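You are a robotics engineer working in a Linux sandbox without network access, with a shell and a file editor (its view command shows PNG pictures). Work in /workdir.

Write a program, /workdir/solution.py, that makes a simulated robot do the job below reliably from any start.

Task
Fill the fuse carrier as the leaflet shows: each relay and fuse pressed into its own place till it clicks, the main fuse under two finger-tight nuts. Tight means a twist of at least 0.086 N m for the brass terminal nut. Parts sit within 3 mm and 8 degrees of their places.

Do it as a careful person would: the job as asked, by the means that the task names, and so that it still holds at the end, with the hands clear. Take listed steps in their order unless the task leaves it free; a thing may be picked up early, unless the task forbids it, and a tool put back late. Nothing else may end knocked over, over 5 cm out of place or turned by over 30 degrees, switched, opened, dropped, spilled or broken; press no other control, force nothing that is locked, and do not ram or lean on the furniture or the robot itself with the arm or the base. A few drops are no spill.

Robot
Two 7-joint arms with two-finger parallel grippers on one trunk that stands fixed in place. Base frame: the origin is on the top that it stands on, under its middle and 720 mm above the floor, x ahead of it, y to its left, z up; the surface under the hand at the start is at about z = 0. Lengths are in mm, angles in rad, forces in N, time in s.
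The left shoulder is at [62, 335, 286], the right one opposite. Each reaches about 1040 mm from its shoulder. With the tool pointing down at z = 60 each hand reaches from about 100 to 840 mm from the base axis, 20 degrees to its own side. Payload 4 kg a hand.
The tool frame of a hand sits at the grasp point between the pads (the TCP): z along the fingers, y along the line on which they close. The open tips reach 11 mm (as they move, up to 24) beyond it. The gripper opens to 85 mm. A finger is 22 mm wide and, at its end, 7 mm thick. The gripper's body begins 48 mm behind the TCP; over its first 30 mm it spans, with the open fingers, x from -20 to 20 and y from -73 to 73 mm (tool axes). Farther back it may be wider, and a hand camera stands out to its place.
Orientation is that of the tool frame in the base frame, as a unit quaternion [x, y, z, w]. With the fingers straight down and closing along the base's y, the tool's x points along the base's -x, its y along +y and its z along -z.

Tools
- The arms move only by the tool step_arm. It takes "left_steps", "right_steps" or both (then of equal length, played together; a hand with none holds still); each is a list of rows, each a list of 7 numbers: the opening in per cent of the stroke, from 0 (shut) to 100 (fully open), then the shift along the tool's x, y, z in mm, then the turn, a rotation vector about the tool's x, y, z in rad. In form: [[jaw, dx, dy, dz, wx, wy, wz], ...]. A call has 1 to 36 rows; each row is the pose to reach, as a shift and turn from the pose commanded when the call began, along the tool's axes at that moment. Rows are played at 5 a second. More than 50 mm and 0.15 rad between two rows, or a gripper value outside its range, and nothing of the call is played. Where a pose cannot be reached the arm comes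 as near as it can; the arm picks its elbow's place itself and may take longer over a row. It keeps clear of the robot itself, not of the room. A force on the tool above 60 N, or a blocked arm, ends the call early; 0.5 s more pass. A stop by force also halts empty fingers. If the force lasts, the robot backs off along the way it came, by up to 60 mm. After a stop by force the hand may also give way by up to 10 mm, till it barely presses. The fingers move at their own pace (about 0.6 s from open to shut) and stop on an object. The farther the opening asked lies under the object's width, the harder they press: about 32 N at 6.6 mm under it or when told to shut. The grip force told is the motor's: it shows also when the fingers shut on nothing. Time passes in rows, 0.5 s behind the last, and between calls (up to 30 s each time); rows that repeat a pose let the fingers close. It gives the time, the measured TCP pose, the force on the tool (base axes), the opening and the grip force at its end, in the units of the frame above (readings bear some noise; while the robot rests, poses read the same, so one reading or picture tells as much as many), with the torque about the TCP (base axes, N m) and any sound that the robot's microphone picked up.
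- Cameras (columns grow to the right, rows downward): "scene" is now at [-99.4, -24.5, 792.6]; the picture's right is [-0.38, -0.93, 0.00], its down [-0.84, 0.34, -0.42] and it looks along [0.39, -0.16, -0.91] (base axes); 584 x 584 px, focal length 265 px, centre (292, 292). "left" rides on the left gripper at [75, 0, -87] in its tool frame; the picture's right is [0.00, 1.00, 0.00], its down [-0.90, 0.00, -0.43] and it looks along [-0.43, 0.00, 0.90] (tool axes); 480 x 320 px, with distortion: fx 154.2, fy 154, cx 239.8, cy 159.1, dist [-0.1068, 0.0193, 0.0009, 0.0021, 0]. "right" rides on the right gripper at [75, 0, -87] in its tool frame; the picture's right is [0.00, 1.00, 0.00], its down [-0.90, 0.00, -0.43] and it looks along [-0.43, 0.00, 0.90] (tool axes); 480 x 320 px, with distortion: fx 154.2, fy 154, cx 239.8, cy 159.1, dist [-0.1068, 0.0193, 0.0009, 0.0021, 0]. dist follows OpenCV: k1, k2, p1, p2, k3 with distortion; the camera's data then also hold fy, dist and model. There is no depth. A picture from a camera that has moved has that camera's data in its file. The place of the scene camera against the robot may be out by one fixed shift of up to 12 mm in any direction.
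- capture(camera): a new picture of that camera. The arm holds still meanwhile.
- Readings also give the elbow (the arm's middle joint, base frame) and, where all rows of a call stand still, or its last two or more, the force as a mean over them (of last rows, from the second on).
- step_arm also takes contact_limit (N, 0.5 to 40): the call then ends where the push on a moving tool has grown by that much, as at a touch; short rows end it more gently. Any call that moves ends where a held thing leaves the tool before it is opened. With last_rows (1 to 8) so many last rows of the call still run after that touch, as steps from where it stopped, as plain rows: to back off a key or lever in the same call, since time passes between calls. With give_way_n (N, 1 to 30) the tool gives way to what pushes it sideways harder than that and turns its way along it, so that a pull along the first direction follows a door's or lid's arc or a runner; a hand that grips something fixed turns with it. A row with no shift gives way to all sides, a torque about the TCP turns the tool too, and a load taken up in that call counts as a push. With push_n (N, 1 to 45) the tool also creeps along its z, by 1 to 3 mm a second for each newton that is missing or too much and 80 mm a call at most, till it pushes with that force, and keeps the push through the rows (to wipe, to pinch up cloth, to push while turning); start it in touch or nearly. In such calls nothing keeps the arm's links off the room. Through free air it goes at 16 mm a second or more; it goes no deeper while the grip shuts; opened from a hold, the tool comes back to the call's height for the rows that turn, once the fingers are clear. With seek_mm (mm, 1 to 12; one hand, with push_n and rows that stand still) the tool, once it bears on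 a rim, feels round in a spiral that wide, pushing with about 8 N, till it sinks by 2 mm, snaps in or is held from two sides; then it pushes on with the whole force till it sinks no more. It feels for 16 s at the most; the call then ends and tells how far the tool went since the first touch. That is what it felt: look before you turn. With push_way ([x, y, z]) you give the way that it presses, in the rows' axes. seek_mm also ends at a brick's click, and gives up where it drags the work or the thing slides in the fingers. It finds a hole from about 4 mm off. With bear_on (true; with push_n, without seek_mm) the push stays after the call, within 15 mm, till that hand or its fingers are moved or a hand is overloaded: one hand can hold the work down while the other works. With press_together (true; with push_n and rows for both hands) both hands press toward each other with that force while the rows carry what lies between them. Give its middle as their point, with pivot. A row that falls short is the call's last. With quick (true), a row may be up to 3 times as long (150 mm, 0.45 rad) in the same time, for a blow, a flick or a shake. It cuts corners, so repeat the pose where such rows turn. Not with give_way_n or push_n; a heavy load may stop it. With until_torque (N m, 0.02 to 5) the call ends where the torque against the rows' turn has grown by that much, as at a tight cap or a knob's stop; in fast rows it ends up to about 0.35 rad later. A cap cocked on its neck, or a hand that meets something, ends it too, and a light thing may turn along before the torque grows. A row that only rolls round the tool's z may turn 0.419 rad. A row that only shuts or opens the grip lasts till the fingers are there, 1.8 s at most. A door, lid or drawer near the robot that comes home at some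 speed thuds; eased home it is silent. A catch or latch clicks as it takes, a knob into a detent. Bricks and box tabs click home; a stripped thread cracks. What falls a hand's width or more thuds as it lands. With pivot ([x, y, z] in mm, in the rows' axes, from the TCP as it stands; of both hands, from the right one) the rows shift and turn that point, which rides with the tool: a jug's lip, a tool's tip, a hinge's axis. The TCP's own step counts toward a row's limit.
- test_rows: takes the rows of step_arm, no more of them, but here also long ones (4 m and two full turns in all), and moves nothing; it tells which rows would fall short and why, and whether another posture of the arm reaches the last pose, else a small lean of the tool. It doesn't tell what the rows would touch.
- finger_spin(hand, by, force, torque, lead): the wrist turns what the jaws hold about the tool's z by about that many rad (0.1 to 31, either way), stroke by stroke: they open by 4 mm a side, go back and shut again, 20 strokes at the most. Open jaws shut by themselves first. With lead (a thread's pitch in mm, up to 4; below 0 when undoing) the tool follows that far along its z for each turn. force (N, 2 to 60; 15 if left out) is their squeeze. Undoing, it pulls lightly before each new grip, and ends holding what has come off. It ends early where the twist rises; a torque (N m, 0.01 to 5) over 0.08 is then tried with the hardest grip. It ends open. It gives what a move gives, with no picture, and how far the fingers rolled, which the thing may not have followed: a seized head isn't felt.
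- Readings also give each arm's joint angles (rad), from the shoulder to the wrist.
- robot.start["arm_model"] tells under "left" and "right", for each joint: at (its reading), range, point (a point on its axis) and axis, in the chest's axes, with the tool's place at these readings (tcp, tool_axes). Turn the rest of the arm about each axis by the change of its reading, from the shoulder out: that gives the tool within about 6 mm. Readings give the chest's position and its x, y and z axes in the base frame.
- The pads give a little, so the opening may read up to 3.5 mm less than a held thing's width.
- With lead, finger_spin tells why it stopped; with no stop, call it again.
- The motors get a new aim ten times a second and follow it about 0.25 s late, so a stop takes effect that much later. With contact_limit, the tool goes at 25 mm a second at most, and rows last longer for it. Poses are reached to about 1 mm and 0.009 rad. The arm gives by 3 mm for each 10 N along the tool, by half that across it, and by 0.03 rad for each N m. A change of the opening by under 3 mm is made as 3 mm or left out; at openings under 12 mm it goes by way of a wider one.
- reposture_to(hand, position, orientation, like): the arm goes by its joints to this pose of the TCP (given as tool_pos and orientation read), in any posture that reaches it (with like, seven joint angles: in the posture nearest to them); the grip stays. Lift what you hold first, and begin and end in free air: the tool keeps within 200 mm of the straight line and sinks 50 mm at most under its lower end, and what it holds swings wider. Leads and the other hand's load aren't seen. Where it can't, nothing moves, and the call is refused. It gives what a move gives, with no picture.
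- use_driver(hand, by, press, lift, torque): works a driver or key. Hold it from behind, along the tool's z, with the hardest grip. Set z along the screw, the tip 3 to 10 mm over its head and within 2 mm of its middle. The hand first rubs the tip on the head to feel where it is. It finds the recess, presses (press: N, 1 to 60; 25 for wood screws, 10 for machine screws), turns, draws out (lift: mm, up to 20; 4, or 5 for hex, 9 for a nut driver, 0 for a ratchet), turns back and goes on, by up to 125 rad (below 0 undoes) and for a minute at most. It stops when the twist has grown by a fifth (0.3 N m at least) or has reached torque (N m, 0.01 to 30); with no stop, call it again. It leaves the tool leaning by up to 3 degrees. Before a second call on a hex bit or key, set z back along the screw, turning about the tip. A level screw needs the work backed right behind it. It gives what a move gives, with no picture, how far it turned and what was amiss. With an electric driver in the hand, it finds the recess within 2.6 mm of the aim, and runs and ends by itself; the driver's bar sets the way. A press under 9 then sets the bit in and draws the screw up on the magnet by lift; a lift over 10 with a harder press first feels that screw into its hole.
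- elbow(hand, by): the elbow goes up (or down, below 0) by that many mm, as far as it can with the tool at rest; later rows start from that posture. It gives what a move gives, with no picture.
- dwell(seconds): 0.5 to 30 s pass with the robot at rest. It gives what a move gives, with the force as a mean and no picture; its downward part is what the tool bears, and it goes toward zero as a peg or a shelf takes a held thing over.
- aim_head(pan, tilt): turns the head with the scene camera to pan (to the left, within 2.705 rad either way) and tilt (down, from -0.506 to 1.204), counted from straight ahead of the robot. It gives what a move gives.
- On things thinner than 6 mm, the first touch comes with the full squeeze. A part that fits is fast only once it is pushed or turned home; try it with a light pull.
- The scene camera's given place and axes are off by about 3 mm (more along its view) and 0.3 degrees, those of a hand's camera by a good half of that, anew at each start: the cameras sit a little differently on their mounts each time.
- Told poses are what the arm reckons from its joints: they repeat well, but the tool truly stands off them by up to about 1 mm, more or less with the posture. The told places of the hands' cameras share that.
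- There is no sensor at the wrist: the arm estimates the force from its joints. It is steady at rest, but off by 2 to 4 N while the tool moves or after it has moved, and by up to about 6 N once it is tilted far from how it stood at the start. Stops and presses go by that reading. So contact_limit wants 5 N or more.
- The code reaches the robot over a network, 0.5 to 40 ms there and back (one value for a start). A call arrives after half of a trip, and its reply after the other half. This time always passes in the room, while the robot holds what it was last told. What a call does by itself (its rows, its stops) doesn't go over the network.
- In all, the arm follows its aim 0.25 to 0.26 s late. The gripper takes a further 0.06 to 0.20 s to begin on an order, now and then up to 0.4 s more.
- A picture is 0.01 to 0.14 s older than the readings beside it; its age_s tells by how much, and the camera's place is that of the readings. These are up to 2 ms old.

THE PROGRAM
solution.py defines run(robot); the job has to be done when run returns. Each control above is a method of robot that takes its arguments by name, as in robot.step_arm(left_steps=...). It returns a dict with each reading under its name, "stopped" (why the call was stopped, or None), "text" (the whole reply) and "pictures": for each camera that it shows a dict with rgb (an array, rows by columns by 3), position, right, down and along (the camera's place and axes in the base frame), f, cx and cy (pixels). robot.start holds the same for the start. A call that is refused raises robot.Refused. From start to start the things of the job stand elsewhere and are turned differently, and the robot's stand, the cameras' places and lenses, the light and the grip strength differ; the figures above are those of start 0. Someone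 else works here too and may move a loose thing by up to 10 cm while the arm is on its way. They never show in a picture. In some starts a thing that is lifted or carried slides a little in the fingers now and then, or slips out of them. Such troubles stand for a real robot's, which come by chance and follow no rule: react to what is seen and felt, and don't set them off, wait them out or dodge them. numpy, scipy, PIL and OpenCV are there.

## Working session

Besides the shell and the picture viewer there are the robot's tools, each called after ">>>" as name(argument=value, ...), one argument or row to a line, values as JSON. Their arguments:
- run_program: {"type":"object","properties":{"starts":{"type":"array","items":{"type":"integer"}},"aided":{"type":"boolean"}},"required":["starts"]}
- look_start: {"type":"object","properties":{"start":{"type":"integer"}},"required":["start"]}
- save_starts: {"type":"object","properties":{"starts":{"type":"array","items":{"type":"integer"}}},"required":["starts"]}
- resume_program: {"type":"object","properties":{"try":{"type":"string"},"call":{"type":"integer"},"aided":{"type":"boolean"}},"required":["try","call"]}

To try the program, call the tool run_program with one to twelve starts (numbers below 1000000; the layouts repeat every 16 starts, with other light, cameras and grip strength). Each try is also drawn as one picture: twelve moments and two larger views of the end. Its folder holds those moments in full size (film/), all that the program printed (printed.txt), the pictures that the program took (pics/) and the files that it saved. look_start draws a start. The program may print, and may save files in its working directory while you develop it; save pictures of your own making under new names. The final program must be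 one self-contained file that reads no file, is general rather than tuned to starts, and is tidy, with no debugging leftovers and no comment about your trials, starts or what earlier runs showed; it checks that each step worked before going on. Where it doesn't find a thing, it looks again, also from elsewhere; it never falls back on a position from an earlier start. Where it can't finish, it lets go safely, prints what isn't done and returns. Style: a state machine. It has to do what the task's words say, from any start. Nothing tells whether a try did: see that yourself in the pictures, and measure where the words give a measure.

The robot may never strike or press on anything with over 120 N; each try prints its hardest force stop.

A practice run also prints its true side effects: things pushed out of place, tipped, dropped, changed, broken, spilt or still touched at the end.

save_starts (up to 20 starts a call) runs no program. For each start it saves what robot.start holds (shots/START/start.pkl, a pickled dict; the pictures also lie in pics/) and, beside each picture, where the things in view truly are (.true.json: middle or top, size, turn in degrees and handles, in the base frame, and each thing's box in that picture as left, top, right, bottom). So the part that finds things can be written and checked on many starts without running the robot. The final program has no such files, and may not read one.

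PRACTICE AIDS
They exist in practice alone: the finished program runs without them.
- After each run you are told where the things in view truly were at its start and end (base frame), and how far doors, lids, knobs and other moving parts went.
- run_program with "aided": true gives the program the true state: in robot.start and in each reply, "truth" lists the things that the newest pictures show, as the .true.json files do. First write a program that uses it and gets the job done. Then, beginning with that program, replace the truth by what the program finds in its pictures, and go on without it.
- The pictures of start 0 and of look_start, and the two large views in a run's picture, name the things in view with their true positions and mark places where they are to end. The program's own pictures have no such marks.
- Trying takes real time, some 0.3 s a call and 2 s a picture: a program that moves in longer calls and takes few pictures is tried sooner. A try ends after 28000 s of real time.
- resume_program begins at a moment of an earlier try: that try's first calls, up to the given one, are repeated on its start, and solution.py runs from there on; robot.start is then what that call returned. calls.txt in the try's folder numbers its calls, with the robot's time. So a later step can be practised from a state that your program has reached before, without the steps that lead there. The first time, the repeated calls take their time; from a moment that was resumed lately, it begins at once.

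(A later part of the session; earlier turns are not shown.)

```bash
cd /workdir && cat src/45_arm.py
```

```text
# ---------------------------------------------------------------- moving the arms

# Balls that enclose an arm: shares of the upper arm and forearm, and places in the tool frame, with their radii.
UPPER_BALLS = np.array([(0.45, 58), (0.6, 58), (0.74, 58), (0.87, 58), (1.0, 62)])
FORE_BALLS = np.array([(0.25, 52), (0.5, 48), (0.75, 48), (1.0, 52)])
WRIST_BALLS = np.array([(0, 0, -255, 48), (0, 0, -200, 50), (30, 0, -175, 42)], float)
HAND_BALLS = np.array([(0, 0, -120, 60), (86, 0, -97, 29), (-40, 0, -100, 28), (0, 45, -62, 41), (0, -45, -62, 41),
                       (0, 32, -25, 32), (0, -32, -25, 32), (0, 20, 8, 25), (0, -20, 8, 25), (0, 0, 28, 33)], float)
BALL_RADII = np.concatenate([UPPER_BALLS[:, 1], FORE_BALLS[:, 1], WRIST_BALLS[:, 3], HAND_BALLS[:, 3]])
LINKS = slice(0, len(BALL_RADII) - len(HAND_BALLS))
HAND = slice(LINKS.stop, None)
TRAVEL_MARGIN = 14.0
NUT_WIDTH = 14.5


def travel_cost(a, b):
    """About the time for a move by the joints."""
    span = np.abs(a - b)
    return 0.7 * span.max(axis=-1) + 0.1 * span.sum(axis=-1)


def joint_path(a, b):
    """Postures along a move by the joints, close enough for no part of the arm to jump."""
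    return np.linspace(a, b, math.ceil(np.abs(b - a) @ (14, 14, 11, 11, 6, 6, 2)) + 2)


def shortened(waypoints, free):
    """A path without the waypoints that it can do without, and with the others drawn in."""
    for _ in range(3):
        i = 1
        while i < len(waypoints) - 1:
            before, after = waypoints[i - 1], waypoints[i + 1]
            inward = 0.7 * waypoints[i] + 0.15 * (before + after)
            if free(before, after):
                del waypoints[i]
                continue
            if free(before, inward) and free(inward, after):
                waypoints[i] = inward
            i += 1
    return waypoints


class Station:
    """The postures in which an arm can go straight through some poses, each row with its cost."""

    def __init__(self, arm, poses, postures, costs):
        self.arm, self.poses, self.postures, self.costs = arm, poses, postures, costs

    def __bool__(self):
        return len(self.costs) > 0

    def costs_from(self, joints):
        return self.costs + travel_cost(joints[..., None, :], self.postures[:, 0])

    def cost(self):
        return self.costs_from(self.arm.joints).min()

    def only(self, rows):
        return Station(self.arm, self.poses, self.postures[rows], self.costs[rows])


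class Arm:
    """One arm with its hand, its camera and what it holds."""

    def __init__(self, rig, hand):
        self.rig, self.hand = rig, hand
        self.chain = Chain(rig.readings["arm_model"][hand], np.array(rig.readings["chest position"]))
        self.side = np.sign(self.chain.shoulder[1])
        self.aim, self.opening = self.tool, self.gap
        self.mount_error = np.eye(4)
        self.load = None            # the thing that it holds
        self.grip = None            # that thing's frame in the tool frame
        self.retreat = []           # the poses by which it draws back while it is among things
        self.top_colour = None      # the bench's colour as its camera shows it
        self.random = np.random.default_rng(0)

    def reading(self, name):
        return np.array(self.rig.readings[f"{self.hand}_{name}"], float)

    @property
    def tool(self):
        return pose(self.reading("tool_pos"), Rotation.from_quat(self.reading("orientation")).as_matrix())

    @property
    def joints(self):
        return self.reading("joint angles")

    @property
    def gap(self):
        return float(np.clip(self.reading("finger_gap"), 0, FULL_GAP))

    @property
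    def other(self):
        return next(arm for arm in self.rig.arms if arm is not self)

    # ------------------------------------------------ its shape

    def balls(self, joints):
        elbow, wrist, tcp, rotation = (part[:, None] for part in self.chain.forward(joints))
        riding = np.vstack([WRIST_BALLS, HAND_BALLS])[:, :3] @ rotation[:, 0].transpose(0, 2, 1) + tcp
        upper = self.chain.shoulder + UPPER_BALLS[:, :1] * (elbow - self.chain.shoulder)
        return np.concatenate([upper, elbow + FORE_BALLS[:, :1] * (wrist - elbow), riding], axis=1)

    def solids(self, joints=None):
        """The links and the hand as they stand, or would in a posture."""
        elbow, wrist, tcp, rotation = (part[0] for part in self.chain.forward(self.joints if joints is None else joints))
        tool = self.tool if joints is None else pose(tcp, rotation)
        upper, fore = unit(elbow - self.chain.shoulder), unit(wrist - elbow)
        links = [rod(self.chain.shoulder + 40 * upper, elbow + 50 * upper, 60),
                 rod(elbow - 45 * fore, wrist + 45 * fore, 52),
                 disc(0, 0, 50, -self.chain.hand - 45, -145).placed(tool),
                 block(35, 0, 35, 46, -190, -150).placed(tool)]
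        return links + placed(hand_solids(round(self.gap)), tool)

    @staticmethod
    def own_room(balls):
        """How far the hand stays from its own upper arm."""
        spans = np.linalg.norm(balls[:, HAND, None] - balls[:, None, :len(UPPER_BALLS)], axis=-1)
        return (spans - BALL_RADII[HAND, None] - UPPER_BALLS[:, 1]).min(axis=(1, 2))

    def clearance(self, joints, bulk, which=slice(None)):
        """How far the arm stays from the solids and from itself, in each of a stack of postures."""
        balls = self.balls(joints)
        return np.minimum((bulk.distance(balls[:, which]) - BALL_RADII[which]).min(axis=1), self.own_room(balls))

    # ------------------------------------------------ planning

    def discomfort(self, joints):
        """The cost of postures near a joint's end or a singularity, flipped at the wrist, low, high or far across."""
        slack = self.chain.slack(joints)
        cost = 3 * np.maximum(0.4 - slack, 0).sum(axis=1) + 4 * np.maximum(0.35 - np.abs(joints[:, 5]), 0)
        cost += 2 * np.maximum(0.2 - np.abs(joints[:, 1]), 0) + 6 * np.maximum(0.6 - joints[:, 3], 0)
        elbow, wrist, tcp, _ = self.chain.forward(joints)
        cost += 1.5 * (joints[:, 5] < 0) + np.maximum(tcp[:, 2] - 420, 0) / 50
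        cost += np.maximum(480 - elbow[:, 2], 0) / 150 + np.maximum(-self.side * wrist[:, 1] - 150, 0) / 250
        return np.where((slack.min(axis=1) > 0.03) & (joints[:, 3] > 0.25), cost, np.inf)

    def station(self, poses, bulk=None):
        """The ways to stand at the first of some poses so that straight moves reach the others."""
        postures, costs = None, None
        for tool in reversed(poses):
            joints = self.chain.postures(tool)
            if not len(joints):
                return Station(self, poses, np.zeros((0, len(poses), 7)), np.zeros(0))
            cost = self.discomfort(joints)
            if bulk is not None:
                room = self.clearance(joints, bulk, LINKS)
                cost = np.where(room > 4, cost + np.maximum(30 - room, 0) / 20, np.inf)
            if postures is None:
                postures, costs = joints[:, None], cost
            else:
                jump = (np.abs(joints[:, None] - postures[:, 0]) * (1, 1, 1, 1, 1, 1, 0.3)).max(axis=-1)
                nearest = jump.argmin(axis=1)
                jump = jump.min(axis=1)
                costs = np.where(jump < 0.7, np.maximum(costs[nearest], cost) + jump, np.inf)
                postures = np.concatenate([joints[:, None], postures[nearest]], axis=1)
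        return Station(self, poses, postures, costs).only(np.isfinite(costs))

    def room_table(self, joints, bulk):
        """All the distances that a stack of postures has to keep; a load stays low and over the bench."""
        balls, tcp = self.balls(joints), self.chain.forward(joints)[2]
        room = bulk.distances(balls).reshape(*balls.shape[:2], -1) - BALL_RADII[:, None]
        room = np.c_[room.reshape(len(joints), -1), self.own_room(balls), (450 if self.load else 620) - tcp[:, 2]]
        if self.load:
            low, high = self.rig.room.bench
            room = np.c_[room, tcp[:, :2] - low - 60, high - 150 - tcp[:, :2]]
        return room

    def route(self, goal, bulk):
        """Waypoints of a free path by the joints, or None. Two trees of postures grow till they meet.

        What is closer than the margin at either end may only fall back from there.
        """
        ends = np.array([self.joints, goal])
        at_ends = self.room_table(ends, bulk)

        def free(a, b):
            path = joint_path(a, b)
            away = np.abs(path - ends[:, None]).max(axis=2, keepdims=True)
            needed = np.minimum((at_ends[:, None] - 2 + 15 * away).min(axis=0), TRAVEL_MARGIN)
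            return bool((self.room_table(path, bulk) >= needed).all())

        if free(*ends):
            return list(ends)
        trees = [[[ends[0]]], [[ends[1]]]]
        for count in range(500):
            spread = min(0.2 + count / 300, 1.0) * np.array([1, 1, 1, 1, 1, 1, 0.4])
            aim = self.random.normal(ends[0] + self.random.uniform(-0.2, 1.2) * (ends[1] - ends[0]), spread)
            aim = np.clip(aim, self.chain.range[:, 0] + 0.12, self.chain.range[:, 1] - 0.12)
            branches = []
            for tree, reach in zip(trees[::1 - 2 * (count % 2)], (0.5, 9)):
                branch = tree[travel_cost(np.array([branch[-1] for branch in tree]), aim).argmin()]
                aim = branch[-1] + (aim - branch[-1]) * min(1, reach / np.abs(aim - branch[-1]).max())
                if not free(branch[-1], aim):
                    break
                tree.append(branch + [aim])
                branches.append(tree[-1])
            else:
                first, second = branches[::1 - 2 * (count % 2)]
                return shortened(first + second[-2::-1], free)
        return None

    def obstacles(self):
        return Bulk(self.rig.room.bounds() + self.rig.room.fixtures() + self.other.solids() + [
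            Solid(thing.frame, np.ptp(thing.kind.corners, axis=0) / 2)
            for thing in self.rig.room.loose + list(self.rig.room.fitted.values())])

    # ------------------------------------------------ moving

    def repose(self, joints):
        """Moves by the joints. What the robot refuses is done in halves, and at last on a straight line."""
        _, _, tcp, rotation = (part[0] for part in self.chain.forward(joints))
        try:
            self.rig.call("reposture_to", hand=self.hand, position=tcp.tolist(), like=joints.tolist(),
                          orientation=Rotation.from_matrix(rotation).as_quat().tolist())
            self.aim = pose(tcp, rotation)
        except Refusal:
            if np.abs(joints - self.joints).max() > 0.6:
                self.repose((self.joints + joints) / 2)
                return self.repose(joints)
            self.move(pose(tcp, rotation))
        if self.rig.stopped or np.abs(self.joints - joints).max() > 0.55:
            self.aim = self.tool
            self.check_hold()
            raise Trouble(f"the {self.hand} arm didn't get there: {self.rig.stopped or 'another posture'}")
        self.check_hold()

    def follow(self, waypoints):
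        """Moves through postures, in stretches over which the tool keeps near a straight line."""
        for path in map(joint_path, waypoints, waypoints[1:]):
            tcp, i = self.chain.forward(path)[2], 0
            while i < len(path) - 1:
                for j in range(len(path) - 1, i, -1):
                    stray = np.linalg.norm(tcp[i:j + 1] - np.linspace(tcp[i], tcp[j], j - i + 1), axis=1).max()
                    if stray < 150 and tcp[i:j + 1, 2].min() > min(tcp[i, 2], tcp[j, 2]) - 30:
                        break
                self.repose(path[j])
                i = j

    def make_way(self, solids, wanted):
        """Draws back toward its own side, so that some solids have the wanted room or as much as may be."""
        bulk, avoid, now = self.obstacles(), Bulk(solids), self.joints
        room = self.clearance(now, avoid)[0]
        if room > wanted / 2:
            return
        goals = []
        for azimuth, radius, height in self.random.uniform((-0.1, 280, -60), (1.6, 560, 160), (14, 3)):
            offset = (radius * math.cos(azimuth), self.side * radius * math.sin(azimuth), height)
            goals.append(self.chain.postures(pose(self.chain.shoulder + offset, DOWN)))
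        goals = np.vstack(goals)
        goals[:, 6] = np.clip(now[6], -2.5, 2.5)
        goals = goals[np.argsort(travel_cost(goals, now))[:400]]
        goals = np.vstack([now + share * (goals - now) for share in (0.35, 0.65, 1)])
        rooms = self.clearance(goals, avoid)
        costs = self.discomfort(goals) + travel_cost(goals, now) + np.maximum(wanted - rooms, 0) / 12
        costs[(rooms < max(room, 0) + 10) | (self.clearance(goals, bulk) < 30)] = np.inf
        for row in np.argsort(costs)[:30:10]:
            waypoints = np.isfinite(costs[row]) and self.route(goals[row], bulk)
            if waypoints:
                return self.follow(waypoints)

    def fits_beside(self, postures, bulk):
        """Whether the arm keeps off some solids in a stack of postures, be it narrowly with its hand."""
        _, _, tcp, rotation = self.chain.forward(postures[0])
        return (self.clearance(postures, bulk, LINKS).min() > 10
                and hand_clearance(pose(tcp[0], rotation[0]), self.gap, bulk, 9) > 8)

    def travel(self, station, alone=False):
        """Goes through free air to a station's first pose. The other arm makes way unless it has to stay."""
        crowding = self.clearance(station.postures[:, 0], Bulk(self.other.solids()), LINKS)
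        afar = np.abs(station.postures[:, 0] - self.joints).max(axis=1) > 0.3
        order = np.argsort(station.costs_from(self.joints) + afar + np.where(crowding < 15, 9 if alone else 1, 0))
        for attempt, share in enumerate((0, 0, 0.1, 0.25, 0.5)):
            postures = station.postures[order[int(share * len(order))]]
            if attempt == 1 and not self.load:
                self.make_way(self.other.solids(), 200)
            if not alone:
                swept = [*np.linspace(self.joints, postures[0], 7)[0 if self.load else 4:], postures[-1]]
                self.other.make_way([solid for joints in swept for solid in self.solids(joints)], 150 if self.load else 80)
            waypoints = self.fits_beside(postures, Bulk(self.other.solids())) and self.route(postures[0], self.obstacles())
            if waypoints:
                return self.follow(waypoints)
        raise Trouble(f"the {self.hand} arm finds no free way")

    def play(self, steps, **options):
        """Goes through pairs of an opening and a pose. Tells whether the call was stopped."""
        back, (self.opening, target) = inverse(self.aim), steps[-1]
        rows = [[100 * opening / FULL_GAP, *(back @ tool)[:3, 3].tolist(), *turn_of((back @ tool)[:3, :3]).tolist()]
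                for opening, tool in steps]
        self.rig.call("step_arm", **{f"{self.hand}_steps": rows}, **options)
        strayed = self.rig.stopped or "push_n" in options or apart(self.tool, target)[0] > 12
        self.aim = self.tool if strayed else target
        self.check_hold()
        return bool(self.rig.stopped)

    def move(self, target=None, opening=None, pace=40.0, hold=1, **options):
        """Moves the tool on a straight line and holds it there for some rows. Tells whether that was stopped."""
        opening = self.opening if opening is None else float(min(opening, FULL_GAP))
        target = self.aim if target is None else target
        distance, angle = apart(self.aim, target)
        count = min(math.ceil(max(distance / pace, angle / 0.13)), 32) or 1
        shares = np.minimum(np.arange(1, count + hold + 1) / count, 1)
        return self.play([(opening, between(self.aim, target, share)) for share in shares], **options)

    def reach(self, target, slack=3.0, **options):
        """A straight move that has to arrive."""
        self.move(target, **options)
        distance, angle = apart(self.tool, target)
        if distance > slack or angle > slack / 60:
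            raise Trouble(f"the {self.hand} hand ended {distance:.0f} mm from its aim: {self.rig.stopped}")

    def trim(self, target):
        """Takes out what the tool falls short of a pose."""
        self.reach(target, hold=2)
        for _ in range(2):
            error = target[:3, 3] - self.tool[:3, 3]
            if np.linalg.norm(error) > 0.45:
                self.move(moved(self.aim, error), hold=2)

    def push(self, force, **options):
        """Presses straight down."""
        self.move(hold=9, push_n=force, push_way=(-self.aim[2, :3]).tolist(), **options)

    def wrench(self, swing):
        """Opens, swings back through five poses, shuts, and goes through them. Gives the gaps midway and at the end."""
        gaps, wide = [], NUT_WIDTH + 8
        back = [(wide, tool) for tool in [self.aim] + swing[-2::-1] + swing[:1]]
        for steps in (back + [(0, tool) for tool in swing[:3]], [(0, tool) for tool in swing[3:]]):
            if self.play(steps, quick=True):
                raise Trouble(f"the stroke was stopped: {self.rig.stopped}")
            gaps.append(self.gap)
        return gaps

    def close_on(self, tool, opening, grasp):
        """From a stand-off, goes to a grasp and shuts the fingers; they have to meet the part's width."""
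        self.move(opening=opening)
        self.retreat = [self.aim]
        if self.move(tool, pace=6, contact_limit=8):
            short = apart(self.tool, tool)[0]
            if short > 3:
                raise Trouble(f"the fingers touch something {short:.0f} mm short of the part")
            self.move(moved(self.aim, 0.8 * unit(self.retreat[0][:3, 3] - tool[:3, 3])))
        self.move(opening=0, hold=2)
        gap = self.gap
        if gap < 5 or abs(gap - grasp.width) > (12 if grasp.rough else 4.6 if grasp.width == NUT.high[0] * 2 else 2.5):
            self.move(opening=opening)
            raise Trouble(f"the fingers shut at {gap:.0f} mm, not at {grasp.width:.0f}")

    def let_go(self, opening):
        self.load = None
        self.move(opening=opening, hold=2)
        self.withdraw()

    def withdraw(self):
        """Goes back out of the narrow place that the hand is in."""
        while self.retreat:
            self.move(self.retreat.pop(0), pace=25)

    def check_hold(self):
        if self.load and self.gap < 5:
            raise Trouble(f"the {self.load.name} has left the fingers")
        if self.load:
            self.load.frame = self.tool @ self.grip

    def take(self, thing, frame):
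        """Notes that the shut fingers hold a part, which they have centred and squared between them."""
        grip = inverse(self.tool) @ frame
        across = grip[:3, np.abs(grip[1, :3]).argmax()]
        grip = twisted(grip, turn_of(turn_onto(across, np.sign(across[1]) * Y)))
        grip[1, 3] -= apply(grip, (thing.kind.low + thing.kind.high) / 2)[1]
        self.load, self.grip = thing, grip
        self.check_hold()

    def picture(self):
        return self.rig.robot.capture(camera=self.hand)["pictures"][self.hand]

    def look(self):
        return self.rig.view(self.picture(), self)

    def look_twice(self, target):
        """Two views of a point, with the hand turned about its fingers between them."""
        views, bulk = [self.look()], self.obstacles()

        def room(roll):
            joints = self.joints + np.append(np.zeros(6), roll * self.chain.sign[6])
            turned = [rolled_by(self.aim, roll * share) for share in (0.33, 0.67, 1)]
            least = min(20 * self.chain.slack(joints)[6], *(hand_clearance(tool, self.gap, bulk, 8) for tool in turned))
            return least * (1 - 0.6 * self.rig.room.hidden(target, turned[-1]))

        roll = max((0.7, -0.7, 0.4, -0.4), key=room)
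        self.move(rolled_by(self.aim, roll) if room(roll) > 2 else backed(self.aim, 40), hold=3)
        return views + [self.look()]


class Rig:
    """The robot: its latest readings, its arms and the room that it knows."""

    def __init__(self, robot):
        self.robot, self.readings = robot, dict(robot.start)
        self.arms = [Arm(self, hand) for hand in HANDS]
        self.room = Room([arm.chain.shoulder for arm in self.arms])
        self.clicks = 0

    @property
    def stopped(self):
        return self.readings.get("stopped")

    def call(self, name, **arguments):
        try:
            self.readings.update(getattr(self.robot, name)(**arguments))
        except self.robot.Refused as refusal:
            raise Refusal(f"{name} was refused: {refusal}") from None
        self.clicks += bool(re.search(r"heard:.*(snap|click)", self.readings["text"]))

    def view_as_at(self, owner, picture, readings):
        """The view of a picture that was taken at earlier readings."""
        now, self.readings = self.readings, readings
        view, self.readings = self.view(picture, owner), now
        return view

    def view(self, picture, owner=None):
        """A picture, with what the robot hides in it marked and, once the room is known, its colours sorted."""
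        view, behind = View(picture, owner.mount_error if owner else np.eye(4)), []
        load = next((arm.load for arm in self.arms if arm.load), None)
        bulky = POST[:3] + self.room.columns
        for arm in self.arms:
            solids = arm.solids()
            links, hand = (solids[:2], solids[4:-4]) if arm is owner else (solids[:4], solids[4:])
            if arm.load:
                side = apply(inverse(arm.tool), view.eye)[1]
                behind = [finger for finger, sign in zip(hand[:6], (-1, 1) * 3) if sign * side < arm.gap / 2]
            if arm is owner or arm.load:
                view.free &= 1 - view.cover([solid for solid in hand if solid not in behind], 0.5)
            bulky = bulky + links + ([] if arm is owner or arm.load else hand)
        if load:
            beside = Bulk(bulky).distances(np.linspace(view.eye, load.middle, 12)[:-1]).min(axis=0) > 18
            behind += itertools.compress(bulky, beside)
        view.free &= 1 - view.cover([solid for solid in bulky if solid not in behind], 3)
        if owner:
            view.expect(self.room, behind)
            top = (greenness(view.rgb) > 0.06) & (view.bare > 0)
            if top.sum() > 8000 or owner.top_colour is None:
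                owner.top_colour = np.median(view.rgb[top], axis=0) if top.any() else 90 * TOP_TONE
            view.tints = Tints(view, owner.top_colour)
        return view
```

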